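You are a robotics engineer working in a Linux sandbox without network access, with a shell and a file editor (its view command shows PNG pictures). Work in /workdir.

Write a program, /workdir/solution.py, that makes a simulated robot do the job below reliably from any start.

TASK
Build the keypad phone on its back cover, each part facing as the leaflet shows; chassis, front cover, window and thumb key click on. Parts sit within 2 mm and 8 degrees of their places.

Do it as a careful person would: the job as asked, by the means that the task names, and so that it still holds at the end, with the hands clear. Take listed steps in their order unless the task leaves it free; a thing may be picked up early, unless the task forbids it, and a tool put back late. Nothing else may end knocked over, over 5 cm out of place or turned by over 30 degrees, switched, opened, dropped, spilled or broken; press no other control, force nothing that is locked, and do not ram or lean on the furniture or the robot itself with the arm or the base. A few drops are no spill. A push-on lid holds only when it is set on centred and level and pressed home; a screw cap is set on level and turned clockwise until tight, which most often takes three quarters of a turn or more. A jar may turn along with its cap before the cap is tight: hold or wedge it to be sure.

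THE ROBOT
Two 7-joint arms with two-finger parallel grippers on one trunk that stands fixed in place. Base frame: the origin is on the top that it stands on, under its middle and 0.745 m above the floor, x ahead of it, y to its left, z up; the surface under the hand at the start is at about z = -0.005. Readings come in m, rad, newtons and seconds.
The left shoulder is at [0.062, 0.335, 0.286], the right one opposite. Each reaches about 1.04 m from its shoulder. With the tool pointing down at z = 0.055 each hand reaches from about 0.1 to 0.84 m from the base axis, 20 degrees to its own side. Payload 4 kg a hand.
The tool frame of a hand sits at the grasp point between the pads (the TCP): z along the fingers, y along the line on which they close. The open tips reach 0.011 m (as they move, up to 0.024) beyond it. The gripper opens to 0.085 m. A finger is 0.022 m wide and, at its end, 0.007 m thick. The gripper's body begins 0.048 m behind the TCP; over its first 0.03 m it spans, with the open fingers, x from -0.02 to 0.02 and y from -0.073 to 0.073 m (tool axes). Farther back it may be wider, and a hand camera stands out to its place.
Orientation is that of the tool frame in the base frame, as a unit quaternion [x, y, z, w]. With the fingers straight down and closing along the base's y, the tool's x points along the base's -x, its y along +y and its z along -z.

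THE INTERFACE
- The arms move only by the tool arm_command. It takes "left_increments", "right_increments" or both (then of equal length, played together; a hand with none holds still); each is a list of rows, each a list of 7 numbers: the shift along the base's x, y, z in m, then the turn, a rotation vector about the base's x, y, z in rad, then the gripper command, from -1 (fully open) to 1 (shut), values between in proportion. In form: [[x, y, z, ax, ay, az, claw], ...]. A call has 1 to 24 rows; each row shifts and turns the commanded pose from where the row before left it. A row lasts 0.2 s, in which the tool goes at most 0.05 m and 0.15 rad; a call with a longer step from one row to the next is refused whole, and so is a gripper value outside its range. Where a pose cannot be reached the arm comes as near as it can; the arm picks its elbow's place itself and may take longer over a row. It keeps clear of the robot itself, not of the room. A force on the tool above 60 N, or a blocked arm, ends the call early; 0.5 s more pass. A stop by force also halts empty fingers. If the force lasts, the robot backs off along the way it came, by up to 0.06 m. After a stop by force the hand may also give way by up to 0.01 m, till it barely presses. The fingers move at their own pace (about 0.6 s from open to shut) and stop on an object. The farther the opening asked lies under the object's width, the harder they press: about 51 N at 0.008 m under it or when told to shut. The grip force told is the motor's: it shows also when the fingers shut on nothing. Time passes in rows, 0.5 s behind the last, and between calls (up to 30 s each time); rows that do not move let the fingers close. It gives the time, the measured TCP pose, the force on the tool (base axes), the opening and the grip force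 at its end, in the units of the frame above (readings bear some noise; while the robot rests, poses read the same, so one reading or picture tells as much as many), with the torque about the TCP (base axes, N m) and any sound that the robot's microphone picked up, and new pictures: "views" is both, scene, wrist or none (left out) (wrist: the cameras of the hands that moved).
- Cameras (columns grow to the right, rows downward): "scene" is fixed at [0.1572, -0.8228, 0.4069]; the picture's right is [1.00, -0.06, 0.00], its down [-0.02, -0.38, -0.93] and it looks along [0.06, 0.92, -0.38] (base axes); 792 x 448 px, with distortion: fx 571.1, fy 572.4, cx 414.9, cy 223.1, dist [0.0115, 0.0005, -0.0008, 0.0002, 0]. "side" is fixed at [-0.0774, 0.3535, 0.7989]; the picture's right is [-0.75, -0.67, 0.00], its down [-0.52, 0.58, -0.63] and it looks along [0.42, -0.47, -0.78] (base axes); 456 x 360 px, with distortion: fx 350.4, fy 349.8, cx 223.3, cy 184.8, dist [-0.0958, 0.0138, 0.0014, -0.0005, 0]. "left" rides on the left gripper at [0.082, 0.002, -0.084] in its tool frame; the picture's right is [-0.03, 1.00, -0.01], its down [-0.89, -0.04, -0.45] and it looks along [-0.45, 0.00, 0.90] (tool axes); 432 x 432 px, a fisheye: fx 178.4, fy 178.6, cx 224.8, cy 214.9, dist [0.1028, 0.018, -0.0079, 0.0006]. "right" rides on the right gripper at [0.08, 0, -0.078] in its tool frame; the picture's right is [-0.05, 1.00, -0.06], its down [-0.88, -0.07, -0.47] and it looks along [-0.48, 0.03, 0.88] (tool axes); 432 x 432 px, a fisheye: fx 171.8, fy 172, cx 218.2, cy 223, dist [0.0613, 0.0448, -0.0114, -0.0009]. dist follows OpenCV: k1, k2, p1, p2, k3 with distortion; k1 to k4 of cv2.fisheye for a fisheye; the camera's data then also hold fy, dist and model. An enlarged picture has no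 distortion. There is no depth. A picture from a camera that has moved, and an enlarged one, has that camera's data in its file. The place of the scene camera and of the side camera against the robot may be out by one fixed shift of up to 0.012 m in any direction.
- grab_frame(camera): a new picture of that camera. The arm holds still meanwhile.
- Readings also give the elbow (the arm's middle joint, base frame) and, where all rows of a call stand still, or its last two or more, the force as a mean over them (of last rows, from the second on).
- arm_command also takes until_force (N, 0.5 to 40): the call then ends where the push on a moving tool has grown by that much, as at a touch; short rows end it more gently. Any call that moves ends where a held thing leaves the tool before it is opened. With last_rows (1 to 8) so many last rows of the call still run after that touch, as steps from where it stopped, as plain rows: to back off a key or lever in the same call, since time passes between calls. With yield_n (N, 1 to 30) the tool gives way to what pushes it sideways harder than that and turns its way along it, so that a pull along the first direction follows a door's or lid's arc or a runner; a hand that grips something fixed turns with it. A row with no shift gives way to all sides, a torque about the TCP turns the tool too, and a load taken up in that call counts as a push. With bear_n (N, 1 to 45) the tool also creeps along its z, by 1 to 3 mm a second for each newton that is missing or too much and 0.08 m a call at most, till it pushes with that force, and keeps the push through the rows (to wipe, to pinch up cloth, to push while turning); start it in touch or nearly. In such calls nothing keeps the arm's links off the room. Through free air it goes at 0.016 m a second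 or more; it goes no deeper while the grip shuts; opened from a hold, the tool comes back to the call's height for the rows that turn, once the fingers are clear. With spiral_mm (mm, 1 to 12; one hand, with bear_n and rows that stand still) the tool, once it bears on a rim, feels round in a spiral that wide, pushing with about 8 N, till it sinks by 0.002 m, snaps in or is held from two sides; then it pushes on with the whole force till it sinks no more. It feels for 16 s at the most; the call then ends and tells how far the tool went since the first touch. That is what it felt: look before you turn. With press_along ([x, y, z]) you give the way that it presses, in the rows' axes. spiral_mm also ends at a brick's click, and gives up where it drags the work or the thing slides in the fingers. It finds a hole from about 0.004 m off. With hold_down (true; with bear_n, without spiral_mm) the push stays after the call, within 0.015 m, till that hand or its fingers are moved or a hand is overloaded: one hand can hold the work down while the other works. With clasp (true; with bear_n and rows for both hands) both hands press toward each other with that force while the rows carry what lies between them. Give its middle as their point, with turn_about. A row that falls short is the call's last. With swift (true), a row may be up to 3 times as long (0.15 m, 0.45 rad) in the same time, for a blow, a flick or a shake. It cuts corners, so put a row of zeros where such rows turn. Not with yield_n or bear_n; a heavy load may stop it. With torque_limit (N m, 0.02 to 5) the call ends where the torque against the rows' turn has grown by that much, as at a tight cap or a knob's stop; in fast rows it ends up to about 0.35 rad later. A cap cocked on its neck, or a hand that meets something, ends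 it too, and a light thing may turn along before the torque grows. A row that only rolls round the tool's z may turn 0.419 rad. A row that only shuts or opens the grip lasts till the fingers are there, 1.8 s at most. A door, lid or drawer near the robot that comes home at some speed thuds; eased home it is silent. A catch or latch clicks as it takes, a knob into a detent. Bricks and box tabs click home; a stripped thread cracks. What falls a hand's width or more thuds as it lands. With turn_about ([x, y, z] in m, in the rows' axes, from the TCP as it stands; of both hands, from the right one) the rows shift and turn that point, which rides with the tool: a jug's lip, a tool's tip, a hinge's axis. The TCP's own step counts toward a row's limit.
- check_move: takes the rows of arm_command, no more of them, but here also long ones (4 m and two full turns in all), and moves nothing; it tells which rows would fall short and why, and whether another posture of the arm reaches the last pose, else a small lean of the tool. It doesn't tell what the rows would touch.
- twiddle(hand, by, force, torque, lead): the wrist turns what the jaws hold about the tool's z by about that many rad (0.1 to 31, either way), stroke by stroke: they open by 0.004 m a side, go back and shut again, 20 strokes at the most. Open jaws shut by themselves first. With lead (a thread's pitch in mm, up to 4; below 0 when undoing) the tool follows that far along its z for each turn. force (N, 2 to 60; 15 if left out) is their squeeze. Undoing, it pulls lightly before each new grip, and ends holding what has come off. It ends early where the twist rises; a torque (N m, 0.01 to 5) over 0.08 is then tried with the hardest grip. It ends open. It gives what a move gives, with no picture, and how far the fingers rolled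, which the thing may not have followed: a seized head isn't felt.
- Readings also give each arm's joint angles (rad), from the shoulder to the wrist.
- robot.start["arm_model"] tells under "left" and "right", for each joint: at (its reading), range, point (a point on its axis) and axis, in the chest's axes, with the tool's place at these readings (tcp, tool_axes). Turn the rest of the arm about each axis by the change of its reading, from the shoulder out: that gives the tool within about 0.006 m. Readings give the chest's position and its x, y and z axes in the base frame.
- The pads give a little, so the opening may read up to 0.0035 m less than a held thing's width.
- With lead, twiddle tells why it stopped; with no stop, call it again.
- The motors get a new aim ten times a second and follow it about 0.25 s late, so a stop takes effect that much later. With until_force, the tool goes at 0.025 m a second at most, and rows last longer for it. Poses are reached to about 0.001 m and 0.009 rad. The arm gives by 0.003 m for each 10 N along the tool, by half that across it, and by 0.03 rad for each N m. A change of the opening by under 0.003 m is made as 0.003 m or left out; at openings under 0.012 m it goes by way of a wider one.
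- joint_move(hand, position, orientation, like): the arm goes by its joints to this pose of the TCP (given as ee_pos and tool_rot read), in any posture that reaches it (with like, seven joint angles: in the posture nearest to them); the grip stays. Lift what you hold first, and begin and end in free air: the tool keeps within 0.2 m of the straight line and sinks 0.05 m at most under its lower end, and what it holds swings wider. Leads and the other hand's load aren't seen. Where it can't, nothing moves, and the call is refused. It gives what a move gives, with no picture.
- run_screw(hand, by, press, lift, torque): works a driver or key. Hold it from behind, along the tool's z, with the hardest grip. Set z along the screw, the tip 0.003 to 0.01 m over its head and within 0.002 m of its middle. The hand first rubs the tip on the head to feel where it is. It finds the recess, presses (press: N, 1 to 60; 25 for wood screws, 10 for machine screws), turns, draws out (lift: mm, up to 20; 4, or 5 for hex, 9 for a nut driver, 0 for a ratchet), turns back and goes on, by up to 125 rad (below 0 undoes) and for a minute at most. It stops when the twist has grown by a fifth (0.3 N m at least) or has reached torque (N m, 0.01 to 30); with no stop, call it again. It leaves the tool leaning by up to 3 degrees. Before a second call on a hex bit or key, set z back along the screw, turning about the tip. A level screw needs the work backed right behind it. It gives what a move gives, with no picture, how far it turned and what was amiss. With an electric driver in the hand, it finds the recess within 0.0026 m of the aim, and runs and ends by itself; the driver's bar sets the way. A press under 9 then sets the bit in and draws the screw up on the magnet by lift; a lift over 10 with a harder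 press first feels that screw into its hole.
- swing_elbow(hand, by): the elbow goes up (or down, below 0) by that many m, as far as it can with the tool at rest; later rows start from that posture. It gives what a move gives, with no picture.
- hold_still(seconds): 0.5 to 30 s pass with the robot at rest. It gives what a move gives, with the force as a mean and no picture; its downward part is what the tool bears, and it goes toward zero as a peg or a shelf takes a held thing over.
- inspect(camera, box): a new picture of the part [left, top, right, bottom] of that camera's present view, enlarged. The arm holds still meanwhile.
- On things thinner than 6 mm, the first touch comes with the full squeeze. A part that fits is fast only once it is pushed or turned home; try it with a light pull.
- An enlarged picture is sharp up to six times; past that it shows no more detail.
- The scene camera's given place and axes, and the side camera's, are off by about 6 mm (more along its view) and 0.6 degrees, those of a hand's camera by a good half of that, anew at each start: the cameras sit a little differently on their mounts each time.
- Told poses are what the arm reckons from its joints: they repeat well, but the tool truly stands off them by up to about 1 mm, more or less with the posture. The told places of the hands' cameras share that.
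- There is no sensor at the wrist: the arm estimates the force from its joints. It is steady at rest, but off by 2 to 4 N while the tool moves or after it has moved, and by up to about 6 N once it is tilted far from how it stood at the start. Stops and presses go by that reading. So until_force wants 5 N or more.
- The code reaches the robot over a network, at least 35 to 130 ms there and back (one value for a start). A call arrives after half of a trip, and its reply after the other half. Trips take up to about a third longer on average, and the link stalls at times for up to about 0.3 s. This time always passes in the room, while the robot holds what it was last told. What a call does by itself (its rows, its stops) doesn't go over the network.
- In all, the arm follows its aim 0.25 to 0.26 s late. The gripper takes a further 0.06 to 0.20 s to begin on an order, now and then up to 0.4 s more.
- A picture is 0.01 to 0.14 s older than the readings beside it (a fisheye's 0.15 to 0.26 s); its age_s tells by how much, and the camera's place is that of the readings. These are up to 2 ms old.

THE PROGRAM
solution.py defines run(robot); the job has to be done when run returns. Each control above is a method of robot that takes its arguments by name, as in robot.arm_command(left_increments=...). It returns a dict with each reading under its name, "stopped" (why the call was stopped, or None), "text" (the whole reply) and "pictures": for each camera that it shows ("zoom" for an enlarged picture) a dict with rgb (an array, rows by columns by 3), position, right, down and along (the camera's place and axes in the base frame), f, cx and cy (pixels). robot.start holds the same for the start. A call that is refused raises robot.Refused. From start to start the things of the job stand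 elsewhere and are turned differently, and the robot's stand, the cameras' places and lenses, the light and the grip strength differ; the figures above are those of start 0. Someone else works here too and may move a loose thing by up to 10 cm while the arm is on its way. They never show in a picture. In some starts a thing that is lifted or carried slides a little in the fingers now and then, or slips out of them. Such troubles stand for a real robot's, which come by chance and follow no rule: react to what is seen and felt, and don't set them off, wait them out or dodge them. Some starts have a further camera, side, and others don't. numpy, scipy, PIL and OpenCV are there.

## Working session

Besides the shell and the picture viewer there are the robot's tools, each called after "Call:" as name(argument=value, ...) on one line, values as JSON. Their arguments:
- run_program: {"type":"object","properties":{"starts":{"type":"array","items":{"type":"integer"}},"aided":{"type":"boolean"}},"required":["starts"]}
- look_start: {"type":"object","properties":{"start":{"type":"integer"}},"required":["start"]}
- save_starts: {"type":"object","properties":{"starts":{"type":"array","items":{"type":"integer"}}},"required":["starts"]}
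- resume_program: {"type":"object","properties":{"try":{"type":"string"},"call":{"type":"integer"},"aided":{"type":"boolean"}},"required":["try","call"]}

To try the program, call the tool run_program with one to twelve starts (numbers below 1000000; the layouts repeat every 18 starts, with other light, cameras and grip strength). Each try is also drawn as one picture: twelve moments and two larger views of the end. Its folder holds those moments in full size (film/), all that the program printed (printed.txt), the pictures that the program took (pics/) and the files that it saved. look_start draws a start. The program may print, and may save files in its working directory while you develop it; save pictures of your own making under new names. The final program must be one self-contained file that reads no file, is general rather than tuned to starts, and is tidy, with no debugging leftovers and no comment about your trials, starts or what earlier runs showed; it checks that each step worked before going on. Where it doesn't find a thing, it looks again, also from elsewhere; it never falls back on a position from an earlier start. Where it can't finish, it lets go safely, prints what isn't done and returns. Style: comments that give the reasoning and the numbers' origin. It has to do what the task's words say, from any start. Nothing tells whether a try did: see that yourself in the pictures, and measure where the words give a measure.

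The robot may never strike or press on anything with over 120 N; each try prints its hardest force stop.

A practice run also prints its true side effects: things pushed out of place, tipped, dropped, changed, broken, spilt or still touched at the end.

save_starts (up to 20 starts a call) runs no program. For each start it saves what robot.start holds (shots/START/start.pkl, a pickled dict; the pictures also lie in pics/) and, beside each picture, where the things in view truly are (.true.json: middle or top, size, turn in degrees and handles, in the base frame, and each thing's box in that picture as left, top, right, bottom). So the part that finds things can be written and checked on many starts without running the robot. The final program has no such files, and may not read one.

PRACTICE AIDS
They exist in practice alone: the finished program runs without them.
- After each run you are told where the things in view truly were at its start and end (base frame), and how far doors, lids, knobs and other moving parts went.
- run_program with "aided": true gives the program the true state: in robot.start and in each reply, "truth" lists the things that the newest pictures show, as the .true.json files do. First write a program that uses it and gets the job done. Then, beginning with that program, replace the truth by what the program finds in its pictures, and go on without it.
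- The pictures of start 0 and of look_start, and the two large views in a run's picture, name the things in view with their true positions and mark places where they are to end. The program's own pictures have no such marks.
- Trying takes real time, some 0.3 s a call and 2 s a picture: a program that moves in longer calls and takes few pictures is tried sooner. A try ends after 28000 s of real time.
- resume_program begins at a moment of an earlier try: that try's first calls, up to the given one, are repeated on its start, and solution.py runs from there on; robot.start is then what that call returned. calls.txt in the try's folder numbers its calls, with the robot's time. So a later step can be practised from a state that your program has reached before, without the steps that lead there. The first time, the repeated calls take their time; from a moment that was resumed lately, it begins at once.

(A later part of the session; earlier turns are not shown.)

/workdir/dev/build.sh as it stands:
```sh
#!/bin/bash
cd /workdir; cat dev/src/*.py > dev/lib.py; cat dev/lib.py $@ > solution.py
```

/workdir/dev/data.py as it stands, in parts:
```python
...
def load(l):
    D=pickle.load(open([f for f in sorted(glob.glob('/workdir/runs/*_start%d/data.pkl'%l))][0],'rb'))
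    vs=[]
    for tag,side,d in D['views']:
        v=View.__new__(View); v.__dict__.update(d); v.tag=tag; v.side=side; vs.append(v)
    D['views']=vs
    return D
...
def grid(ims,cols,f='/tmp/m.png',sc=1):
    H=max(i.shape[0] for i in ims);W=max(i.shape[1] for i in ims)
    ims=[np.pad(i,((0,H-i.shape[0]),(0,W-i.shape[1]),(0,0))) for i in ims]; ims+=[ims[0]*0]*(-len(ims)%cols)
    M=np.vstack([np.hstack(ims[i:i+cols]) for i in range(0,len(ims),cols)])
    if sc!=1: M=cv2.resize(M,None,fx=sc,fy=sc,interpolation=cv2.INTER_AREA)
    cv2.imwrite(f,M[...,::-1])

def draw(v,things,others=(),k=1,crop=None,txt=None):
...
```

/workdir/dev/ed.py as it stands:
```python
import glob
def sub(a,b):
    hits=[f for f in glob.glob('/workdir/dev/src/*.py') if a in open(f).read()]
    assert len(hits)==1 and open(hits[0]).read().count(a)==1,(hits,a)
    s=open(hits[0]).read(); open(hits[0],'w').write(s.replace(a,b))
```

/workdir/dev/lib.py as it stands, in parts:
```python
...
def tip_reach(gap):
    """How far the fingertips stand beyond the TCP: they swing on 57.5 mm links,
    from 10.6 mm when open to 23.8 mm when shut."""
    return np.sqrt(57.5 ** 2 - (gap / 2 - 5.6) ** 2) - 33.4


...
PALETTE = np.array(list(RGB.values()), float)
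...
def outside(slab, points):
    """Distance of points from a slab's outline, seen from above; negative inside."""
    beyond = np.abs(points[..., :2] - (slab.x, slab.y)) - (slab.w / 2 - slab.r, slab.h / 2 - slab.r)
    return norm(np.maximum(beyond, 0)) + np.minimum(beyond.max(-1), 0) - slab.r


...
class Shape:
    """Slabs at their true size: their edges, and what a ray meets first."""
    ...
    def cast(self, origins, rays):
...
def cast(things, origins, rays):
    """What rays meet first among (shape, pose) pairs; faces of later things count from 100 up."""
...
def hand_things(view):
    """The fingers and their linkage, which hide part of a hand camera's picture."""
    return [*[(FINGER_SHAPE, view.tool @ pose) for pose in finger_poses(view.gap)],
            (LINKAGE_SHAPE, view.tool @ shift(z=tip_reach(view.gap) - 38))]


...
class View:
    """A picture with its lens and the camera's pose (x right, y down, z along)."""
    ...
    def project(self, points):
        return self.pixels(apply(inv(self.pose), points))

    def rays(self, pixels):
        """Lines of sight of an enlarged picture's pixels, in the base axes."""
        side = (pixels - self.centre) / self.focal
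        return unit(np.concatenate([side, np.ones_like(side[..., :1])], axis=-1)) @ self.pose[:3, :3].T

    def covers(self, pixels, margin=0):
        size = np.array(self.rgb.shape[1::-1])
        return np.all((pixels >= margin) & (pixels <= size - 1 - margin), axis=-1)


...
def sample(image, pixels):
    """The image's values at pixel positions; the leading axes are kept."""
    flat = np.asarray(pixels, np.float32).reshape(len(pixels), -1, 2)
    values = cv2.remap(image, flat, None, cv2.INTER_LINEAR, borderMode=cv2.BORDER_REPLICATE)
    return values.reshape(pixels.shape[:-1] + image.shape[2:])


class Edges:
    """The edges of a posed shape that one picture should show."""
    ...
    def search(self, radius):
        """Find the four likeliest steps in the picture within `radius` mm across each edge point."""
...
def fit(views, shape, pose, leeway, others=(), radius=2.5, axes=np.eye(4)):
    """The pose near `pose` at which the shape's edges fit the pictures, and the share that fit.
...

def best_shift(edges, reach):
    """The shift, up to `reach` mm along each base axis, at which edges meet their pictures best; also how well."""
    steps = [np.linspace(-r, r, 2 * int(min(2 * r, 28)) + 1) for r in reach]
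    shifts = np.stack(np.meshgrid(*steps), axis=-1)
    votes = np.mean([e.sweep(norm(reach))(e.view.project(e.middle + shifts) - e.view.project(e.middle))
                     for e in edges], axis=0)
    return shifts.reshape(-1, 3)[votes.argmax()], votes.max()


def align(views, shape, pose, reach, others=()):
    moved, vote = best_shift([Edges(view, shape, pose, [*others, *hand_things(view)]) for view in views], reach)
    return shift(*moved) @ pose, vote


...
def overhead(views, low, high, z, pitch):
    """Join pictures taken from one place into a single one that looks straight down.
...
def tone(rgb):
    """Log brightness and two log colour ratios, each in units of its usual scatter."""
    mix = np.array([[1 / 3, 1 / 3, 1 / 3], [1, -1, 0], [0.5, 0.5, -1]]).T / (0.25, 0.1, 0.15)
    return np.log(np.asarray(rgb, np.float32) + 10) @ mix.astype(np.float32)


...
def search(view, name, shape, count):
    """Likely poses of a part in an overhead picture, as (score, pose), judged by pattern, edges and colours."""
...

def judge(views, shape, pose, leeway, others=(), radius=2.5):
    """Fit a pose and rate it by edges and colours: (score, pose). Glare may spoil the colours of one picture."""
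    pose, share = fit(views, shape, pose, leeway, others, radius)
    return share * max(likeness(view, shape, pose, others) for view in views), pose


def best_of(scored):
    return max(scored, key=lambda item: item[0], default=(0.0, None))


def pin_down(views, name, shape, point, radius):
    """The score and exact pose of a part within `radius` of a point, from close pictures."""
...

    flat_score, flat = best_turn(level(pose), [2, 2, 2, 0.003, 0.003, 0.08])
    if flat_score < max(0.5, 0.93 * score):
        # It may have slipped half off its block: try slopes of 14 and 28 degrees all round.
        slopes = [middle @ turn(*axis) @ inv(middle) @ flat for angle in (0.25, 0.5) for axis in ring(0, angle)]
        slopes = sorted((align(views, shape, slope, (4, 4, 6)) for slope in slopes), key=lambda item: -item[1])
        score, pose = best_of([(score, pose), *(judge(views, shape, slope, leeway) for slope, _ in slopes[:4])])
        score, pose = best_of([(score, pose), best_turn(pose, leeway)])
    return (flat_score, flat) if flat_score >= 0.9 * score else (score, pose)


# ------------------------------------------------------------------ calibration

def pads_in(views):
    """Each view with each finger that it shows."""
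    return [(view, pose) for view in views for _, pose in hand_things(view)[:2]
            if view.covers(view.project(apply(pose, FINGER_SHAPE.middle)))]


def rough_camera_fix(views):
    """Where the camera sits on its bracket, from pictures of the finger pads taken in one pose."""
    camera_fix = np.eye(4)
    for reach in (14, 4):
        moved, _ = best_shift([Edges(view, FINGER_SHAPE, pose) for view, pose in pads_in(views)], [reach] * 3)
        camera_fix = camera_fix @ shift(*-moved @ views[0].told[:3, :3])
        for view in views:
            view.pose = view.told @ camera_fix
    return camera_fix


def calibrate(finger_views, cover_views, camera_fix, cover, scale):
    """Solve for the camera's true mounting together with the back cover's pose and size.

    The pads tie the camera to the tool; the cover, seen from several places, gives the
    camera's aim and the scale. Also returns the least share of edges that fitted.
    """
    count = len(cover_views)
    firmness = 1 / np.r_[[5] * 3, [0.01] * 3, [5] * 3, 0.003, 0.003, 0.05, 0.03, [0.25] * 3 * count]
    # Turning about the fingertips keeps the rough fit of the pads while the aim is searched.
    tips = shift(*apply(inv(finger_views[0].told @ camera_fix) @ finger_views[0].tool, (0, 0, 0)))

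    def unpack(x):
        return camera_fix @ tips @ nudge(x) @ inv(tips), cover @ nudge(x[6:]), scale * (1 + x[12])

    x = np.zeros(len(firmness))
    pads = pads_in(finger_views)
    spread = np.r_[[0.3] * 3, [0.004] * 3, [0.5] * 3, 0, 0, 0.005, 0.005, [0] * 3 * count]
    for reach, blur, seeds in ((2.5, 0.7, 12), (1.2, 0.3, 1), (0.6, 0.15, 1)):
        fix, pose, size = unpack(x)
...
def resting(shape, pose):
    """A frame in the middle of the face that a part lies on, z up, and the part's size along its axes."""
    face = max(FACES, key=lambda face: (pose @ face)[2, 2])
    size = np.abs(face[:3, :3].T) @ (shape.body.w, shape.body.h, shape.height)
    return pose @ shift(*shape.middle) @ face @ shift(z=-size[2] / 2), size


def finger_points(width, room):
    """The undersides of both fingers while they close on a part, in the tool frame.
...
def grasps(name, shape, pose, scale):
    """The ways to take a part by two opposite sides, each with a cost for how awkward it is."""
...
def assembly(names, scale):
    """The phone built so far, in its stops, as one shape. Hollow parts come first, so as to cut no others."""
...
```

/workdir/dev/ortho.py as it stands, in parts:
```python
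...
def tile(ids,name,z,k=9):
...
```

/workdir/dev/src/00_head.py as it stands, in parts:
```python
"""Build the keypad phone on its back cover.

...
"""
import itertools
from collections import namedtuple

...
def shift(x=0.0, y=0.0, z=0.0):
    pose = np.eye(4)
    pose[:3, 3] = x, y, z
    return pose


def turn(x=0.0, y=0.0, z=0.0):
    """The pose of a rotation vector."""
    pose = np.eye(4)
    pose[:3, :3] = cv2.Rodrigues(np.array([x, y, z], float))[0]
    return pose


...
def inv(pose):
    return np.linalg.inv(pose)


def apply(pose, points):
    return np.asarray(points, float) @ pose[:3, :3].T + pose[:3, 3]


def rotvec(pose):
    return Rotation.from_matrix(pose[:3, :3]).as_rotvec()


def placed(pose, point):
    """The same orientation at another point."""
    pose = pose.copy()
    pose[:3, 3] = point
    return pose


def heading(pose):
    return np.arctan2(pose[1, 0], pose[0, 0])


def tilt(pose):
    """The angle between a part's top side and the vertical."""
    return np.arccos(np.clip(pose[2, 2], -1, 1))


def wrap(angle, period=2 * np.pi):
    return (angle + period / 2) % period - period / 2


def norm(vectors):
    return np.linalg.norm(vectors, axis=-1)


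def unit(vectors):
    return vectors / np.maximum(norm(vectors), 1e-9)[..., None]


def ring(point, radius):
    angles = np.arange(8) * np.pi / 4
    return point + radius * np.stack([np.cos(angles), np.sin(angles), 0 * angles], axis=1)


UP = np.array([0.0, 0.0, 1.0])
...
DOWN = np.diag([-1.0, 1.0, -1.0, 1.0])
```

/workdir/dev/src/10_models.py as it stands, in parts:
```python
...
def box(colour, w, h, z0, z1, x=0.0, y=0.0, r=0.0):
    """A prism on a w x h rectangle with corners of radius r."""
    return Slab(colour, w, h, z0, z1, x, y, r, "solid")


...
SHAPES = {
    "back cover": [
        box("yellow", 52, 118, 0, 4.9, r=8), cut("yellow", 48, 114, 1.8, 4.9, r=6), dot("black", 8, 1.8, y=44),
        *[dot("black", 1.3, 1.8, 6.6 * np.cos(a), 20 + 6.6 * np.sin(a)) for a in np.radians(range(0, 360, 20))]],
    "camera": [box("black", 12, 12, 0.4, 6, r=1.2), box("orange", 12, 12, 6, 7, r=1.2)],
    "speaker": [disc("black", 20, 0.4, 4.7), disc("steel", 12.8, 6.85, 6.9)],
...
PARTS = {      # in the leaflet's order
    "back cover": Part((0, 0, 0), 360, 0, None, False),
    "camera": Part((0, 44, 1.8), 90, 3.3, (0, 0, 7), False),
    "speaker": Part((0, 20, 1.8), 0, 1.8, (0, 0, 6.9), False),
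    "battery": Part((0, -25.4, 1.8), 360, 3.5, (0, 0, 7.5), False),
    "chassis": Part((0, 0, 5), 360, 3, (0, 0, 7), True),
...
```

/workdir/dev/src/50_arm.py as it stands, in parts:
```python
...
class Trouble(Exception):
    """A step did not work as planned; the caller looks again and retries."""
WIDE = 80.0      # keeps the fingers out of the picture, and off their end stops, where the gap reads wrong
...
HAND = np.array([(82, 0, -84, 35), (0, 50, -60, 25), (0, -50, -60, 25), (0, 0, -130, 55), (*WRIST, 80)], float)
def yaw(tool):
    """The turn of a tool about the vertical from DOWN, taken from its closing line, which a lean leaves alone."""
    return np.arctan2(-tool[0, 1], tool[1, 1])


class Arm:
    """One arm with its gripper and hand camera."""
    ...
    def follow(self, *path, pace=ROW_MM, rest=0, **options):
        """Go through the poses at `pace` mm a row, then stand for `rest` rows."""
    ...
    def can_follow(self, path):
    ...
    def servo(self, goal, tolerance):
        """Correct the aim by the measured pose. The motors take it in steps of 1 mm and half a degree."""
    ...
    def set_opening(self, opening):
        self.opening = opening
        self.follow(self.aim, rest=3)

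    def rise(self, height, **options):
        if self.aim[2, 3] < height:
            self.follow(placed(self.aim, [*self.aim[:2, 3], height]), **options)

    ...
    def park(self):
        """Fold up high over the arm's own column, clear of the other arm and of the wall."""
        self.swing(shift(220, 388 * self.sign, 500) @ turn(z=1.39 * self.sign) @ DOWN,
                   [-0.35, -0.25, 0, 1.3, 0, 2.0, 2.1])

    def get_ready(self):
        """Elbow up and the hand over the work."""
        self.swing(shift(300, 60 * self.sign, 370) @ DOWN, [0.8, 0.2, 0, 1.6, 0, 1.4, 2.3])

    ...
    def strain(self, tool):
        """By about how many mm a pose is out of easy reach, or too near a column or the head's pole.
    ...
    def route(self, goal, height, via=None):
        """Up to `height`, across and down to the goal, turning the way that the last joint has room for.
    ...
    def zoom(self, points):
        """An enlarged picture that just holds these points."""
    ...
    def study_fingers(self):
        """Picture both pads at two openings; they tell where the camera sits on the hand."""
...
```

View /tmp/m.png

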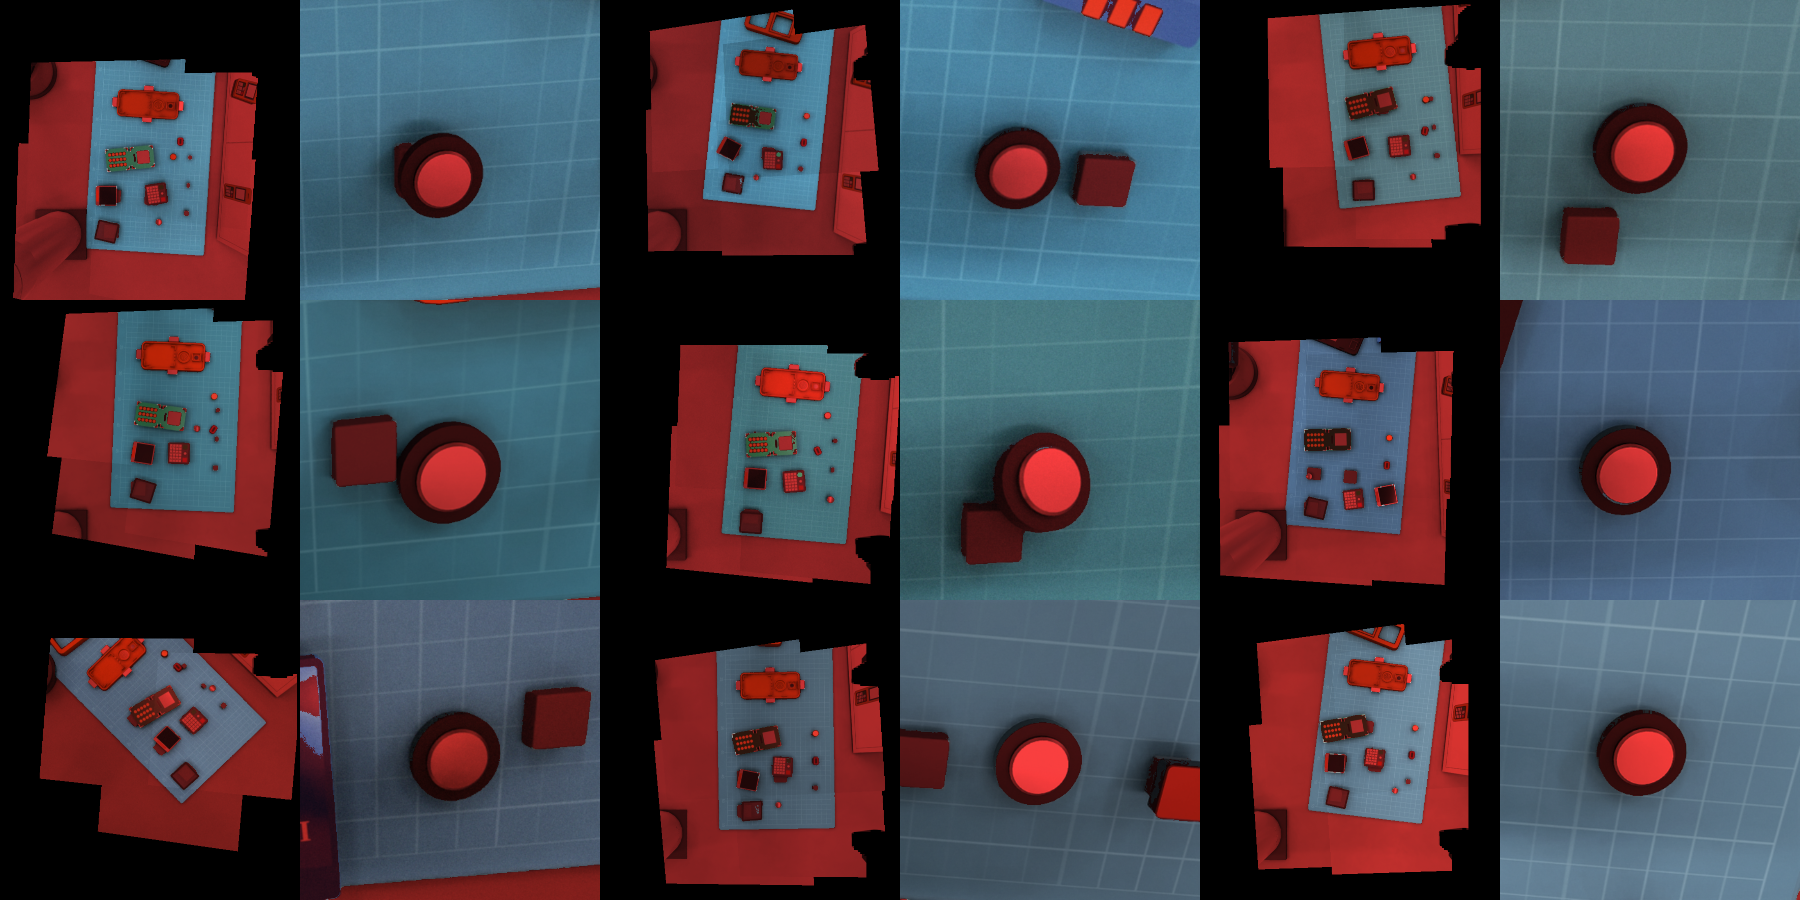

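```bash
cd /workdir/dev && cat > /tmp/e.py <<'E'
from ed import sub
sub('''def best_shift(edges, reach):
    """The shift, up to `reach` mm along each base axis, at which edges meet their pictures best; also how well."""''','''def best_shift(edges, reach, axes=np.eye(4)):
    """The shift, up to `reach` mm along each of the axes, at which edges meet their pictures best; also how well."""''')
sub("shifts = np.stack(np.meshgrid(*steps), axis=-1)","shifts = np.stack(np.meshgrid(*steps), axis=-1) @ axes[:3, :3].T")
sub('''def align(views, shape, pose, reach, others=()):
    moved, vote = best_shift([Edges(view, shape, pose, [*others, *hand_things(view)]) for view in views], reach)
    return shift(*moved) @ pose, vote
''','''def align(views, shape, pose, reach, others=(), axes=np.eye(4)):
    edges = [Edges(view, shape, pose, [*others, *hand_things(view)]) for view in views]
    moved, vote = best_shift(edges, reach, axes)
    return shift(*moved) @ pose, vote
''')
sub('''    return (flat_score, flat) if flat_score >= 0.9 * score else (score, pose)
''','''    return (flat_score, flat) if flat_score >= 0.9 * score else (score, pose)


def mismatch(views, shape, pose):
    """How far the hues on all of a shape's faces are from those in the pictures."""
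    misses = []
    for view in views:
        pixels = view.project(apply(pose, shape.points))
        pixels = np.stack(np.meshgrid(*np.linspace(pixels.min(0), pixels.max(0), 60).T), axis=-1).reshape(-1, 2)
        hits = cast([(shape, pose)], view.pose[:3, 3], view.rays(pixels))
        miss = norm((tone(sample(view.rgb, pixels)) - tone(PALETTE[hits.material]))[:, 1:])
        misses.extend(miss[hits.face >= 0])
    return np.mean(misses)


def held_pose(view, shape, hold, others):
    """Where a part sits in the fingers now: (score, pose in the tool frame, whether it has slid).

    The pads leave it free only to shift along their faces and to swing about the closing line.
    """
    pose = view.tool @ hold
    score, still = judge([view], shape, pose, [0.3, 0.3, 0.2, 0.004, 0.008, 0.004], others, 1.2, view.tool)
    middle = placed(view.tool, apply(pose, shape.middle))
    swung = [middle @ turn(y=angle) @ inv(middle) @ pose for angle in np.linspace(-0.3, 0.3, 7)]
    swung = sorted((align([view], shape, guess, (8, 0, 4), others, view.tool) for guess in swung), key=lambda item: -item[1])
    slid_score, slid = best_of(judge([view], shape, guess, [1, 0.3, 1, 0.004, 0.05, 0.004], others, 2, view.tool)
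                               for guess, _ in swung[:3])
    moved = norm(view.project(apply(slid, shape.points)) - view.project(apply(still, shape.points))).max()
    moved *= norm(middle[:3, 3] - view.pose[:3, 3]) / view.focal[0]
    note("  held %.2f" % score, six(inv(middle) @ still @ inv(pose) @ middle), "slid %.2f %.1f" % (slid_score, moved), six(inv(middle) @ slid @ inv(pose) @ middle))  #DEV
    if slid_score > 1.2 * score and moved > 0.6:
        return slid_score, inv(view.tool) @ slid, True
    return score, inv(view.tool) @ still, False


def mat_like(rgb, mat):
    """Where colours have the hue of the mat, which shadows deepen a little; blocks and table are grey."""
    hue = tone(mat)[1:]
    return norm(tone(rgb)[..., 1:] - 1.15 * hue) < 0.65 * norm(hue)
''')
sub('''def judge(views, shape, pose, leeway, others=(), radius=2.5):''','''def judge(views, shape, pose, leeway, others=(), radius=2.5, axes=np.eye(4)):''')
sub('''fit(views, shape, pose, leeway, others, radius)
''','''fit(views, shape, pose, leeway, others, radius, axes)
''')
sub('''    flat = np.asarray(pixels, np.float32).reshape(len(pixels), -1, 2)
''','''    if not pixels.size:
        return np.zeros(pixels.shape[:-1] + image.shape[2:], image.dtype)
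    flat = np.asarray(pixels, np.float32).reshape(len(pixels), -1, 2)
''')
E
./py /tmp/e.py; cat > src/60_bench.py <<'E'
# ------------------------------------------------------------------ the bench: moving about and looking

# Places of the camera about what it looks at (ahead, left, up), far enough apart to give its height
# and off the vertical, where the lamp glares. The fingers are then 70 mm up and clear the leaflet's foot.
CLOSE_EYES = [(-45, 55, 165), (-45, -55, 165), (-100, 0, 165), (-95, 90, 165), (-95, -90, 165),
              (0, 110, 165), (0, -110, 165)]
SIDE_EYES = [(-20, 110, 150), (-20, -110, 150)]
COVER_EYES = [(-60, 0, 260), (-30, 80, 160), (-30, -80, 160), (-80, 0, 170)]
# Places of the tool (x, y either side) from which the whole bench is pictured, taken in turn.
SURVEY_SPOTS = [(340, 170), (390, 110), (310, 130)]
LEAFLET_SLOPE = np.radians(54)
BLOCK, MAT = 7.0, 4.0      # height of the blocks that some parts lie on; thickness of the mat


class Bench:
    """What is known about the work, and the moves that find it out. One arm works at a time."""

    def __init__(self, robot):
        self.robot = robot
        self.arms = [Arm(robot, side) for side in ("right", "left")]
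        self.arm = None
        self.refusals = Counter()      # by arm: how often it found no way to the present part
        # Each arm misjudges its place by up to 1 mm and each camera has its own colour cast.
        self.phones, self.mat_colours = {}, {}
        self.scale, self.shapes, self.built = None, {}, None
        self.seated = ["back cover"]
        self.guesses = {}              # by loose part: [(score, pose)], the likeliest first
        self.misses = []               # where the present part was expected in vain
        self.axes = np.eye(4)          # on the mat under the phone, x toward the leaflet
        self.mat_bounds = np.array([(-100, -260), (120, 260)])      # in those axes; on the safe side until seen
        self.survey_spots = itertools.cycle(SURVEY_SPOTS)
        self.free_spots = None         # rows of x, y and the bare mat's radius round that point

    @property
    def phone(self):
        return self.phones[self.arm]

    @property
    def floor(self):
        return self.axes[2, 3]

    def missing(self):
        return [name for name in PARTS if name not in self.seated]

    def loose(self, but=None):
        """(shape, pose) of the loose parts, where they most likely lie."""
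        return [(self.shapes[name], self.guesses[name][0][1]) for name in self.missing()
                if name != but and self.guesses.get(name)]

    # ---- moving

    def intrusion(self, tool):
        """How deep the hand reaches into the table, or into the leaflet that leans back from the mat's far edge."""
        tips = [(0, y, 10, 12) for y in (-self.arm.opening / 2, self.arm.opening / 2)]
        balls = np.vstack([HAND, tips])
        ahead, _, up = apply(inv(self.axes) @ tool, balls[:, :3]).T
        slope = (ahead - self.mat_bounds[1, 0] - 5) * np.sin(LEAFLET_SLOPE) - up * np.cos(LEAFLET_SLOPE)
        return max(0, (np.minimum(slope, 295 - up) + balls[:, 3]).max(), (balls[:, 3] - up)[:len(HAND)].max())

    def awkwardness(self, tool, arm=None):
        """A cost in the units of a grasp's."""
        turned = abs(wrap(yaw(tool) - heading(self.axes)))
        return 0.3 * (arm or self.arm).strain(tool) + self.intrusion(tool) + 0.15 * turned

    def travel(self, goal, height=None, then=()):
        """Go to a pose if there is a way there and on through the poses in `then`; tells whether there was."""
        arm = self.arm
        pace = arm.ROW_MM if height is None else 20      # a part that slips at 0.1 m/s does not fly far
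        height = self.floor + 65 if height is None else height
        allowed = max(self.intrusion(arm.aim), self.intrusion(goal)) + 2
        for via in (None, apply(self.axes, (0, 0, 0))):
            paths = (arm.route(goal, height + extra, via) for extra in (0, 30, 70, 130, 260))
            path = next((path for path in paths if max(map(self.intrusion, path)) <= allowed), None)
            if path and arm.can_follow([*path, *then]):
                arm.follow(*path, pace=pace, rest=3)
                return True
        return False

    def no_way(self, aim):
        """Put the arm back into its plain posture, and favour the other one for the next try."""
        self.refusals[self.arm] += 1
        self.arm.get_ready()
        return Trouble(f"the {self.arm.side} arm finds no way to {aim}")

    def use(self, arm):
        if arm is not self.arm:
            if self.arm:
                self.arm.park()
            self.arm = arm
            arm.get_ready()
            note("ARM", arm.side)  #DEV
        if not arm.finger_views:
            arm.study_fingers()
        if self.phones and arm not in self.phones and not self.measure_cover(next(iter(self.phones.values()))):
            raise self.no_way("measure the phone")

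    # ---- looking

    def look_at(self, point, radius, eyes=CLOSE_EYES, count=2, axes=None):
        """Pictures of a circle from `count` places. The hand turns about the point where it has to."""
        arm = self.arm
        arm.rise(self.floor + 65)
        arm.opening = WIDE
        options = []
        for (rank, eye), spin in itertools.product(enumerate(eyes), np.radians(range(-150, 181, 30))):
            frame = placed(self.axes if axes is None else axes, point) @ turn(z=spin)
            tool = frame @ shift(*eye) @ DOWN @ shift(*-arm.mount[:3, 3])
            lift = self.intrusion(tool) / np.cos(LEAFLET_SLOPE)
            tool = shift(z=lift) @ tool
            options.append((self.awkwardness(tool) + 0.02 * lift + abs(np.sin(spin)) + 0.3 * rank, tool))
        views = []
        for _, tool in sorted(options, key=lambda option: option[0])[:40]:
            eye = (tool @ arm.mount)[:3, 3]
            if all(norm(eye - view.told[:3, 3]) > 85 for view in views) and self.travel(tool):
                views.append(arm.zoom(ring(point, radius)))
                if len(views) == count:
                    return views
        raise self.no_way("look from")

    def picture_bench(self):
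        """Enlarged pictures of the left and of the right of the bench, overlapping in the middle."""
        arm = self.arm
        x, y = next(self.survey_spots)
        arm.rise(self.floor + 65)
        arm.opening = WIDE
        halves = []
        for sign in (1, -1):
            # Leaning back by 0.15 rad moves the fingers out of the way of the far parts.
            if self.travel(shift(x, sign * y, 330) @ turn(y=0.15) @ DOWN, 330):
                corners = itertools.product(range(-60, 570, 210), range(-200, 490, 230))
                halves.append((sign, [arm.zoom([(u + du, sign * (v + dv), 0) for du in (-10, 105, 220)
                                                for dv in (-10, 115, 240)]) for u, v in corners]))
        return halves

    def maps(self, halves):
        """Each half as one picture, true to scale 9 mm up, about where the parts' tops are."""
        for _, views in halves:
            for view in views:
                view.pose = view.told @ self.arm.camera_fix
        return [overhead(views, (-60, 145 * sign - 345), (570, 145 * sign + 345), self.floor + 9, 1.0)
                for sign, views in halves]

    def measure_cover(self, guess):
        """Calibrate the arm's camera on the back cover; tells whether that was there."""
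        arm = self.arm
        # The phone's long side points at the leaflet.
        self.axes = placed(turn(z=wrap(heading(guess) + np.pi / 2, np.pi)), guess[:3, 3])
        views = self.look_at(guess[:3, 3], 85, COVER_EYES, 4)
        trials = []
        for scale in [self.scale] if self.scale else np.linspace(0.88, 1.12, 13):
            pose, vote = align(views, Shape(SHAPES["back cover"], scale), guess, (14, 14, 24))
            trials.append((vote, (pose, scale)))
        fix, (pose, scale) = arm.camera_fix, best_of(trials)[1]
        for _ in range(2):
            fix, pose, scale, shares = calibrate(arm.finger_views, views, fix, pose, scale)
        # The outline is the same end for end; the lens hole and the grille tell the top.
        shape = Shape(SHAPES["back cover"], scale)
        ends = [judge(views, shape, pose @ turn(z=spin), [0.5] * 3 + [0.002] * 3, radius=1.2) for spin in (0, np.pi)]
        note("cover", arm.side, six(fix), six(pose), "%.4f" % scale, np.array(shares), ends[0][0], ends[1][0])  #DEV
        if ends[1][0] > ends[0][0]:
            fix, pose, scale, shares = calibrate(arm.finger_views, views, fix, ends[1][1], scale)
        if min(shares[-len(views):]) < 0.25:
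            return False
        arm.camera_fix, self.phones[arm] = fix, pose
        self.axes = placed(turn(z=wrap(heading(pose) + np.pi / 2, np.pi)), pose[:3, 3])
        beside = apply(pose, [(x, y, 0) for x in (-42, -36, 36, 42) for y in range(-60, 61, 6)])
        self.mat_colours[arm] = np.median([sample(view.rgb, view.project(beside)) for view in views], axis=(0, 1))
        self.scale = (scale + (self.scale or scale)) / 2
        self.shapes = {name: Shape(slabs, self.scale) for name, slabs in SHAPES.items()}
        self.built = assembly(self.seated, self.scale)
        return True

    def find_cover(self):
        """Find and measure the back cover, then spot the other parts in the same pictures."""
        halves = self.picture_bench()
        shape = Shape(SHAPES["back cover"])
        found = [search(view, "back cover", shape, 3) for view in self.maps(halves)]
        # A drawing on the leaflet is not at the table's height, so the two halves put it in different places.
        pairs = [(a[0] * b[0], a[1], b[1]) for a, b in itertools.product(found[0], found[-1])
                 if norm(a[1][:2, 3] - b[1][:2, 3]) < 30] if found else []
        for _, one, other in sorted(pairs, key=lambda pair: -pair[0])[:2]:
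            middle = (one[:2, 3] + other[:2, 3]) / 2
            if self.measure_cover(shift(*middle) @ turn(z=heading(one))):
                return self.read_maps(self.maps(halves))
        raise Trouble("the back cover is not to be seen")

    def survey(self):
        self.read_maps(self.maps(self.picture_bench()))

    def read_maps(self, maps):
        """Note the mat's edges, its free spots and where each missing part may be."""
        if not maps:
            raise self.no_way("picture the bench")
        mat, free = [], []
        for view in maps:
            bare = (mat_like(cv2.medianBlur(view.rgb, 5), self.mat_colours[self.arm]) & view.seen).astype(np.uint8)
            _, labels, sizes, _ = cv2.connectedComponentsWithStats(cv2.morphologyEx(bare, cv2.MORPH_OPEN, np.ones((7, 7))))
            mat.append(view.spots[(sizes[:, cv2.CC_STAT_AREA] > 5000)[labels] & (labels > 0)])
            room = cv2.distanceTransform(bare, cv2.DIST_L2, 5)
            free.append(np.dstack([view.spots[..., :2], room])[::10, ::10].reshape(-1, 3))
        mat = apply(inv(self.axes), np.concatenate(mat))[:, :2]
        if len(mat):
            self.mat_bounds = np.percentile(mat, (0.2, 99.8), axis=0)
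        self.free_spots = np.concatenate(free)

        # Small parts resemble details of large ones and the leaflet's drawings, so such places count for less.
        taken = [(Shape([box("unseen", 76, 142, 0, 7)], self.scale), self.phone)]

        def credit(point):
            covered = any(outside(shape.body, apply(inv(pose), point)) < 1 for shape, pose in taken)
            return 0.3 if covered or apply(inv(self.axes), point)[0] > self.mat_bounds[1, 0] + 5 else 1.0

        note("mat", self.mat_bounds.ravel())  #DEV
        for name in sorted(self.missing(), key=lambda name: -self.shapes[name].radius * (name != "thumb key")):
            shape, guesses = self.shapes[name], []
            found = [(score * credit(apply(pose, shape.middle)), pose)
                     for view in maps for score, pose in search(view, name, shape, 14 if shape.round else 4)]
            for score, pose in sorted(found, key=lambda item: -item[0]):
                if score > 0.03 and all(norm(pose[:2, 3] - kept[:2, 3]) > 12 for _, kept in guesses):
                    guesses.append((score, pose))
            self.guesses[name] = guesses
            taken += [(shape, pose) for score, pose in guesses[:1] if score > 0.15]
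            note("  spot", name, *["%.2f %s" % (s, np.round(p[:2, 3])) for s, p in guesses[:3]])  #DEV

    def find(self, name, choose_arm):
        """The exact pose of a loose part, and close pictures of it. If it is not where it was, the bench is searched anew."""
        shape = self.shapes[name]
        for look in range(8):
            if look % 3 == 1:
                self.survey()
            _, guess = best_of((score * 0.5 ** sum(norm(pose[:2, 3] - miss[:2]) < 12 for miss in self.misses), pose)
                               for score, pose in self.guesses[name])
            if guess is None:
                continue
            self.use(choose_arm(name, guess))
            point = apply(guess, shape.middle)
            over_phone = outside(self.shapes["back cover"].body, apply(inv(self.phone), point)) < 0
            point[2] = self.floor + (self.built.height - 4 if over_phone else 4)
            for _ in range(2):      # a part found well off the middle may be cut off, so look again
                views = self.look_at(point, shape.radius + 20)
                score, pose = pin_down(views, name, shape, point, shape.radius + 25)
                note(" look", name, point, "%.2f" % score, six(pose) if score else "", tag(name, views, pose))  #DEV
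                if score < 0.15 or norm(apply(pose, shape.middle) - point) < 12:
                    break
                point = apply(pose, shape.middle)
            # True parts score over 0.3. An empty block passes for a plain underside, so doubt that at first.
            if score > 0.25 and not (look == 0 and tilt(pose) > 1 > tilt(guess)):
                pose = self.refine(name, pose, views)
                self.guesses[name].insert(0, (score, pose))
                return pose, views
            self.misses += [guess[:3, 3]] * 2
        raise Trouble("it is not to be seen")

    def refine(self, name, pose, views):
        """Settle what two pictures from above leave open: the exact height, or which way a part on its side faces."""
        shape = self.shapes[name]
        frame, _ = resting(shape, pose)
        if abs(pose[:3, 2] @ frame[:3, 2]) < 0.5:
            edgewise = turn(z=np.arctan2(pose[1, 2], pose[0, 2]) + np.pi / 2)
            views = self.look_at(frame[:3, 3], shape.radius + 15, SIDE_EYES, axes=edgewise)
            ways = [fit(views, shape, frame @ turn(z=spin) @ inv(frame) @ pose, [1, 1, 1, 0.003, 0.003, 0.05])[0]
                    for spin in (0, np.pi)]
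            note(" sides", [mismatch(views, shape, way) for way in ways], tag(name, views, ways[0]))  #DEV
            pose = min(ways, key=lambda way: mismatch(views, shape, way))
            frame, _ = resting(shape, pose)
        # A level part lies on the table, the mat or a block; that tells its height about as well as the pictures do.
        step = min(self.phone[2, 3] + np.array([-MAT, 0, BLOCK * self.scale]) - frame[2, 3], key=abs)
        if tilt(frame) < 0.015 and abs(step) < 2:
            pose, _ = fit(views, shape, shift(z=0.6 * step) @ pose, [1, 1, 0.05, 0.002, 0.002, 0.02], radius=1.2)
        return pose

    def relief(self, name, pose, views):
        """A function that tells how high things stand at points round a part, the part itself left out."""
        shape = self.shapes[name]
        half = int(shape.radius) + 30
        corner = apply(pose, shape.middle)[:2] - half
        xs, ys = np.meshgrid(*[np.arange(2.0 * half)] * 2)
        ground = np.dstack([xs + corner[0], ys + corner[1], 0 * xs + self.phone[2, 3]])
        phone = [(self.built, self.phone)] * bool(norm(pose[:2, 3] - self.phone[:2, 3]) < half + 75)
        shown, bare = np.zeros((2, *xs.shape), bool)
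        for view in views:
            eye, pixels = view.pose[:3, 3], view.project(ground)
            hits = cast([(shape, pose), *phone, *hand_things(view)], eye, unit(ground - eye).reshape(-1, 3))
            in_sight = view.covers(pixels) & np.isinf(hits.depth).reshape(xs.shape)
            shown |= in_sight
            bare |= in_sight & mat_like(sample(cv2.medianBlur(view.rgb, 5), pixels), self.mat_colours[self.arm])
        # What hides the mat from every side is taken for a block; specks under 3 mm are print or fringes.
        local = apply(inv(self.axes), ground)[..., :2]
        off_mat = np.maximum(self.mat_bounds[0] - local, local - self.mat_bounds[1]).max(2)
        blocks = cv2.erode((shown & ~bare & (off_mat < -3)).astype(np.uint8), np.ones((3, 3)))
        heights = np.where(cv2.dilate(blocks, np.ones((5, 5))), BLOCK * self.scale, np.where(off_mat < 8, 0, -MAT))
        if phone:
            above = ground.reshape(-1, 3) + 50 * UP
            heights = np.maximum(heights, 50 - cast(phone, above, np.tile(-UP, (len(above), 1))).depth.reshape(xs.shape))
        for other, other_pose in self.loose(but=name):      # their height is not known, so as if on a block
            heights[(outside(other.body, apply(inv(other_pose), ground)) < 3) & ~bare] = BLOCK + other.height + 1
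        heights = (heights + self.phone[2, 3]).astype(np.float32)
        return lambda points: sample(heights, points[:, :2] - corner)


E
cat > src/70_build.py <<'E'
# ------------------------------------------------------------------ building

SQUEEZE = 3.0      # mm under a part's width: about 30 N
HOVER = 9.0        # mm over the seat: clear of the tallest guides, the chassis's pins
TRIES = 10         # for each part; setting it aside or turning it over takes one


class Builder(Bench):
    """Takes the parts one by one in the leaflet's order and fits them."""

    def __init__(self, robot):
        super().__init__(robot)
        self.held = None            # (name, grasp) while a part is in the fingers
        self.bad_grasps = []        # tool poses at which the present part was not got

    def seat(self, name):
        return self.phone @ shift(*self.scale * np.array(PARTS[name].seat))

    def seat_tools(self, name, hold, start, arm=None):
        """(cost, tool pose) for each way round that puts a held part in its seat, the best first."""
        # Across the phone, a finger does not fit between the buzzer and the earpiece.
        seat = self.seat(name) @ turn(z=np.pi / 2 * (name == "buzzer"))
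        tools = [seat @ turn(z=spin) @ inv(hold) for spin in (0, np.pi)[:1 + (PARTS[name].period < 360)]]
        # A part that only looks symmetric is best turned no more than it has to be.
        care = 1.0 if 0 < PARTS[name].period < 360 else 0.05
        return sorted(((self.awkwardness(tool, arm) + care * abs(wrap(yaw(tool) - yaw(start))), tool) for tool in tools),
                      key=lambda option: option[0])

    def options(self, name, pose, arm, relief=None):
        """The grasps of a part, the best first, with the costs of reaching and of what is in the fingers' way."""
        found = []
        for grasp in grasps(name, self.shapes[name], pose, self.scale):
            tool, cost = grasp.tool, grasp.cost + self.awkwardness(grasp.tool, arm)
            if grasp.purpose == "seat":
                cost += self.seat_tools(name, grasp.hold, tool, arm)[0][0]
            if relief:
                points = apply(tool, finger_points(grasp.width, grasp.room))
                clash = np.maximum(relief(points) - points[:, 2] - 0.2, 0)
                lift = clash.max() if clash.max() <= grasp.spare else 0
                tool = shift(z=lift) @ tool
                cost += 0.7 * lift + 2 * min(clash.max() - lift, 4) + 10 * np.mean(clash > lift + 0.5)
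            cost += sum(3 for bad in self.bad_grasps
                        if norm(bad[:3, 3] - tool[:3, 3]) < 3 and abs(bad[:3, 1] @ tool[:3, 1]) > 0.9)
            found.append(grasp._replace(cost=cost, tool=tool, hold=inv(tool) @ grasp.tool @ grasp.hold))
        return sorted(found, key=lambda grasp: grasp.cost)

    def choose_arm(self, name, pose):
        return min(self.arms, key=lambda arm: self.options(name, pose, arm)[0].cost
                   + 0.8 * (arm is not self.arm) + 8 * self.refusals[arm])

    def carry_height(self, name, tool, hold):
        """The tool's height at which a held part and the fingers pass 8 mm over everything on the bench."""
        shape = self.shapes[name]
        tops = [self.floor + max(self.built.height, 22), *(apply(pose, other.points)[:, 2].max() for other, pose in self.loose(name))]
        return max(tops) + 8 + tool[2, 3] - apply(tool @ hold, shape.points)[:, 2].min()

    def holding(self):
        """The pads give 0.5 mm on a part; without one the fingers close on to their aim."""
        return self.held is not None and abs(self.arm.gap - self.held[1].width) < 1.6

    def pick(self, name, pose, views):
        arm, shape = self.arm, self.shapes[name]
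        options = self.options(name, pose, arm, self.relief(name, pose, views))
        away = shift(*20 * resting(shape, pose)[0][:3, 2])
        refused = []
        for grasp in options:
            if grasp.cost > options[0].cost + 7 * (1 + self.refusals[arm]) or len(refused) > 20:
                raise self.no_way("grip it")
            arm.opening = grasp.width + 2 * grasp.room
            if all(norm(rotvec(inv(tool) @ grasp.tool)) > 0.1 for tool in refused):
                if self.travel(away @ grasp.tool, then=[grasp.tool]):
                    break
                refused.append(grasp.tool)
        else:
            raise self.no_way("grip it")
        note(" grasp %.1f" % grasp.cost, grasp.purpose, "room", grasp.room, "hold", grasp.hold[:3, 3], "yaw,lean", np.degrees([yaw(grasp.tool), np.pi - tilt(grasp.tool)]))  #DEV

        view = arm.zoom(ring(apply(pose, shape.middle), shape.radius + 8))
        score, seen = judge([view], shape, pose, [1, 1, 0.1, 0.003, 0.003, 0.03])
        note("  there %.2f" % score, six(inv(pose) @ seen), tag(name, [view], seen))  #DEV
        if score < 0.15 or norm(seen[:3, 3] - pose[:3, 3]) > 2.5:
            raise Trouble("it has been moved")
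        try:
            arm.follow(grasp.tool, pace=4, until_force=14)
            arm.follow(arm.aim, rest=1)
            if arm.pose[2, 3] - grasp.tool[2, 3] > 1.8:
                raise Trouble("the fingers stand on something")
            arm.servo(grasp.tool, 0.55)
            # The closing fingers centre the part and square it.
            hold = shift(*(inv(arm.pose) @ grasp.tool)[:3, 3] * (1, 0, 1)) @ grasp.hold
            self.held = name, grasp._replace(hold=hold)
            arm.set_opening(grasp.width - SQUEEZE)
            note("  grip %.1f of %.1f" % (arm.gap, grasp.width), six(inv(grasp.tool) @ arm.pose), arm.force)  #DEV
            if not self.holding():
                raise Trouble(f"the fingers closed to {arm.gap:.1f} mm instead of {grasp.width:.1f}")
        except Trouble:
            self.held = None
            self.bad_grasps.append(grasp.tool)
            self.misses.append(pose[:3, 3])
            arm.set_opening(grasp.width + 2 * grasp.room)
            raise
        arm.follow(shift(*away[:3, 3] / 3) @ arm.aim, pace=4)
        arm.rise(self.carry_height(name, arm.aim, hold), pace=8)

    def lower(self, goal, lag):
        """Straight down until the tool stays `lag` mm behind its aim (2.3 N a mm), then ease off.

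        Returns how far over the goal it stopped. It aims little deeper than the goal, in case the part is gone.
        """
        arm = self.arm
        top, start = arm.aim, arm.pose[2, 3]
        for depth in np.round(start - goal[2, 3]) + np.arange(-3, lag + 3, 2):
            arm.follow(shift(z=-depth) @ top, pace=2, rest=1)
            behind = depth - (start - arm.pose[2, 3])
            if behind >= lag or not self.holding():
                break
        high = arm.pose[2, 3] - goal[2, 3]
        note("  lower", arm.pose[:3, 3] - goal[:3, 3], "behind %.1f" % behind, arm.force, "gap %.1f" % arm.gap)  #DEV
        arm.follow(shift(z=max(0, np.round(behind - 1))) @ arm.aim, pace=2, rest=1)
        return high

    def let_go(self):
        """Open by 2 mm a side, which is what the seats leave, and draw the fingers back."""
        arm, (name, grasp) = self.arm, self.held
        self.guesses[name] = [(1.0, arm.pose @ grasp.hold)]
        self.misses, self.bad_grasps, self.held = [], [], None
        arm.set_opening(grasp.width + 4)
        arm.follow(shift(z=8) @ arm.aim @ shift(z=-8), pace=4)

    def set_aside(self):
        """Lay the held part on a free spot of the mat: level and the right way round, or tipped toward its underside."""
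        arm, (name, grasp) = self.arm, self.held
        shape = self.shapes[name]
        if grasp.purpose == "turn":
            # At 57 degrees the hand still clears the mat, and a box on its side is well past its tipping point.
            attitude, need = self.axes @ DOWN @ turn(y=1.0), 50
        else:
            frame, _ = resting(shape, DOWN @ grasp.hold)
            attitude, need = inv(frame) @ DOWN, shape.radius + 16
            top = (attitude @ grasp.hold)[:3, 2]
            attitude = (self.phone if abs(top[2]) > 0.5 else self.axes @ turn(z=np.pi - np.arctan2(top[1], top[0]))) @ attitude
        spots, room = self.free_spots[:, :2], self.free_spots[:, 2]
        for other, pose in self.loose(but=name):
            room = np.minimum(room, outside(other.body, apply(inv(pose), np.c_[spots, 0 * room + pose[2, 3]])))
        costs = np.maximum(need - room, 0) + 0.01 * norm(spots - self.phone[:2, 3]) + 0.005 * norm(spots - arm.aim[:2, 3])
        options = []
        for spin in np.radians(range(-150, 181, 30)):
            tool = placed(turn(z=spin) @ attitude, (0, 0, 0))
            lowest = min(apply(tool @ grasp.hold, shape.points)[:, 2].min(), apply(tool, finger_points(grasp.width, 2))[:, 2].min())
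            tool = shift(*-apply(tool @ grasp.hold, shape.middle)[:2], self.phone[2, 3] - lowest) @ tool
            for k in np.argsort(costs)[:30]:
                goal = shift(*spots[k]) @ tool
                options.append((costs[k] + self.awkwardness(goal) + 0.5 * abs(spin), goal))
        refused = []
        for _, goal in sorted(options, key=lambda option: option[0]):
            if any(norm(tool[:3, 3] - goal[:3, 3]) < 60 and abs(wrap(yaw(tool) - yaw(goal))) < 0.1 for tool in refused):
                continue
            if self.travel(shift(z=HOVER) @ goal, self.carry_height(name, arm.aim, grasp.hold), then=[goal]):
                note(" aside", goal[:3, 3], np.degrees(yaw(goal)), arm.joints)  #DEV
                self.lower(goal, 1.5)
                return self.let_go()
            refused.append(goal)
        raise Trouble("there is no way to a free spot")

    def look_in_hand(self):
        """Measure how the part sits in the fingers; tells whether it has slid."""
        arm, (name, grasp) = self.arm, self.held
        shape = self.shapes[name]
        if not self.holding():
            raise Trouble("it has slipped out")
        view = arm.zoom(ring(apply(arm.pose @ grasp.hold, shape.middle), shape.radius + 6))
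        score, hold, slid = held_pose(view, shape, grasp.hold, [(self.built, self.phone)])
        tag(name, [view], view.tool @ hold)  #DEV
        if score > 0.12:
            self.held = name, grasp._replace(hold=hold)
        # One picture does not tell how deep a small part has slid.
        if score <= 0.12 or slid and shape.small:
            raise Trouble("it has slid in the fingers")
        return slid

    def place(self):
        """Carry the held part over its seat, measure both from there, and set it in."""
        arm, (name, grasp) = self.arm, self.held
        height = self.carry_height(name, arm.aim, grasp.hold)
        if not any(self.travel(placed(tool, [*tool[:2, 3], max(height, tool[2, 3] + HOVER)]), height, then=[tool])
                   for _, tool in self.seat_tools(name, grasp.hold, arm.aim)):
            self.refusals[arm] += 1
            raise Trouble(f"the {arm.side} arm finds no way to the seat")
        self.look_in_hand()
        # The phone has play in its stops, and one camera place for part and phone cancels the arm's errors.
        view = arm.zoom(ring(apply(self.phone, (0, 0, 10)), 65))
        hidden = [(self.shapes[name], view.tool @ self.held[1].hold)]
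        phone, share = fit([view], self.built, self.phone, [0.6, 0.6, 0.1, 0.002, 0.002, 0.01], hidden, 2)
        note("  phone %.2f" % share, six(inv(self.phone) @ phone), tag(tuple(self.seated), [view], phone))  #DEV
        if share > 0.2:
            self.phones[arm] = phone
        for _ in range(3):
            tools = [tool for _, tool in self.seat_tools(name, self.held[1].hold, arm.aim)]
            goal = min(tools, key=lambda tool: norm(rotvec(inv(arm.aim) @ tool)))
            arm.follow(shift(z=HOVER) @ goal, pace=8, rest=2)
            arm.servo(shift(z=HOVER) @ goal, (0.5, 0.5, 1.2))
            if not self.look_in_hand():
                break
        arm.snapped = False
        self.lower(goal, 3.5)      # 8 N take it down the seat's lead-in
        self.let_go()

    def press(self, name, force):
        """Push on a part with shut fingers, in steps of 7 N, until it clicks or bears `force`."""
        arm = self.arm
        arm.rise(self.floor + 65)
        arm.opening = 0.0
        spot = self.seat(name) @ shift(*self.scale * np.array(PARTS[name].press) + tip_reach(0) * UP)
        tools = sorted((spot @ turn(z=spin) @ DOWN for spin in np.pi / 2 * np.array([1, -1])), key=self.awkwardness)
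        if not any(self.travel(shift(z=6) @ tool, then=[tool]) for tool in tools):
            raise self.no_way("press it")
        top, idle, aim = arm.aim, arm.force, shift(z=-4) @ arm.aim
        try:
            for _ in range(12):
                push = arm.force - idle
                if arm.snapped or norm(push) > force - 2:
                    break
                # The arm sags sideways as it presses; 0.15 mm for each newton takes that out.
                aim = shift(*0.15 * push[:2], -np.clip((force - norm(push)) / 2.3, 1, 3)) @ aim
                arm.follow(aim, pace=2, rest=1)
            note("  press", arm.pose[:3, 3] - spot[:3, 3], arm.force - idle, arm.snapped)  #DEV
        finally:
            arm.follow(top, shift(z=10) @ top, pace=6)

    def offsets(self, names):
        """Look at the phone: how far each of these parts is from its seat, as (sideways, up), or None if not seen."""
        views = self.look_at(apply(self.phone, (0, 0, 10)), 66 * self.scale)
        on_phone = list(dict.fromkeys(self.seated + names))
        phone, share = fit(views, assembly(on_phone, self.scale), self.phone, [1, 1, 0.2, 0.002, 0.002, 0.015])
        note("  look phone %.2f" % share, six(inv(self.phone) @ phone), tag(tuple(on_phone), views, phone))  #DEV
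        if share > 0.2:
            self.phones[self.arm] = placed(turn(z=heading(phone)), [*phone[:2, 3], self.phone[2, 3]])
        found = {}
        for name in names:
            shape, seat = self.shapes[name], phone @ inv(self.phone) @ self.seat(name)
            rest = [(assembly([other for other in on_phone if other != name], self.scale), phone)]
            lean = min(0.03, 0.7 / shape.radius)
            score, pose = judge(views, shape, seat, [1, 1, 1, lean, lean, 0.05 * (not shape.round) + 0.001], rest)
            moves = apply(pose, shape.points) - apply(seat, shape.points)
            found[name] = (norm(moves[:, :2]).max(), moves[:, 2].max()) if score > 0.2 else None
            note("   off", name, "%.2f" % score, six(inv(seat) @ pose), np.array(found[name] or 0))  #DEV
        return found

    def secure(self, name):
        """See that a part just set in is home, pressing it if need be, and that its neighbours still are."""
        arm, clicks = self.arm, PARTS[name].clicks
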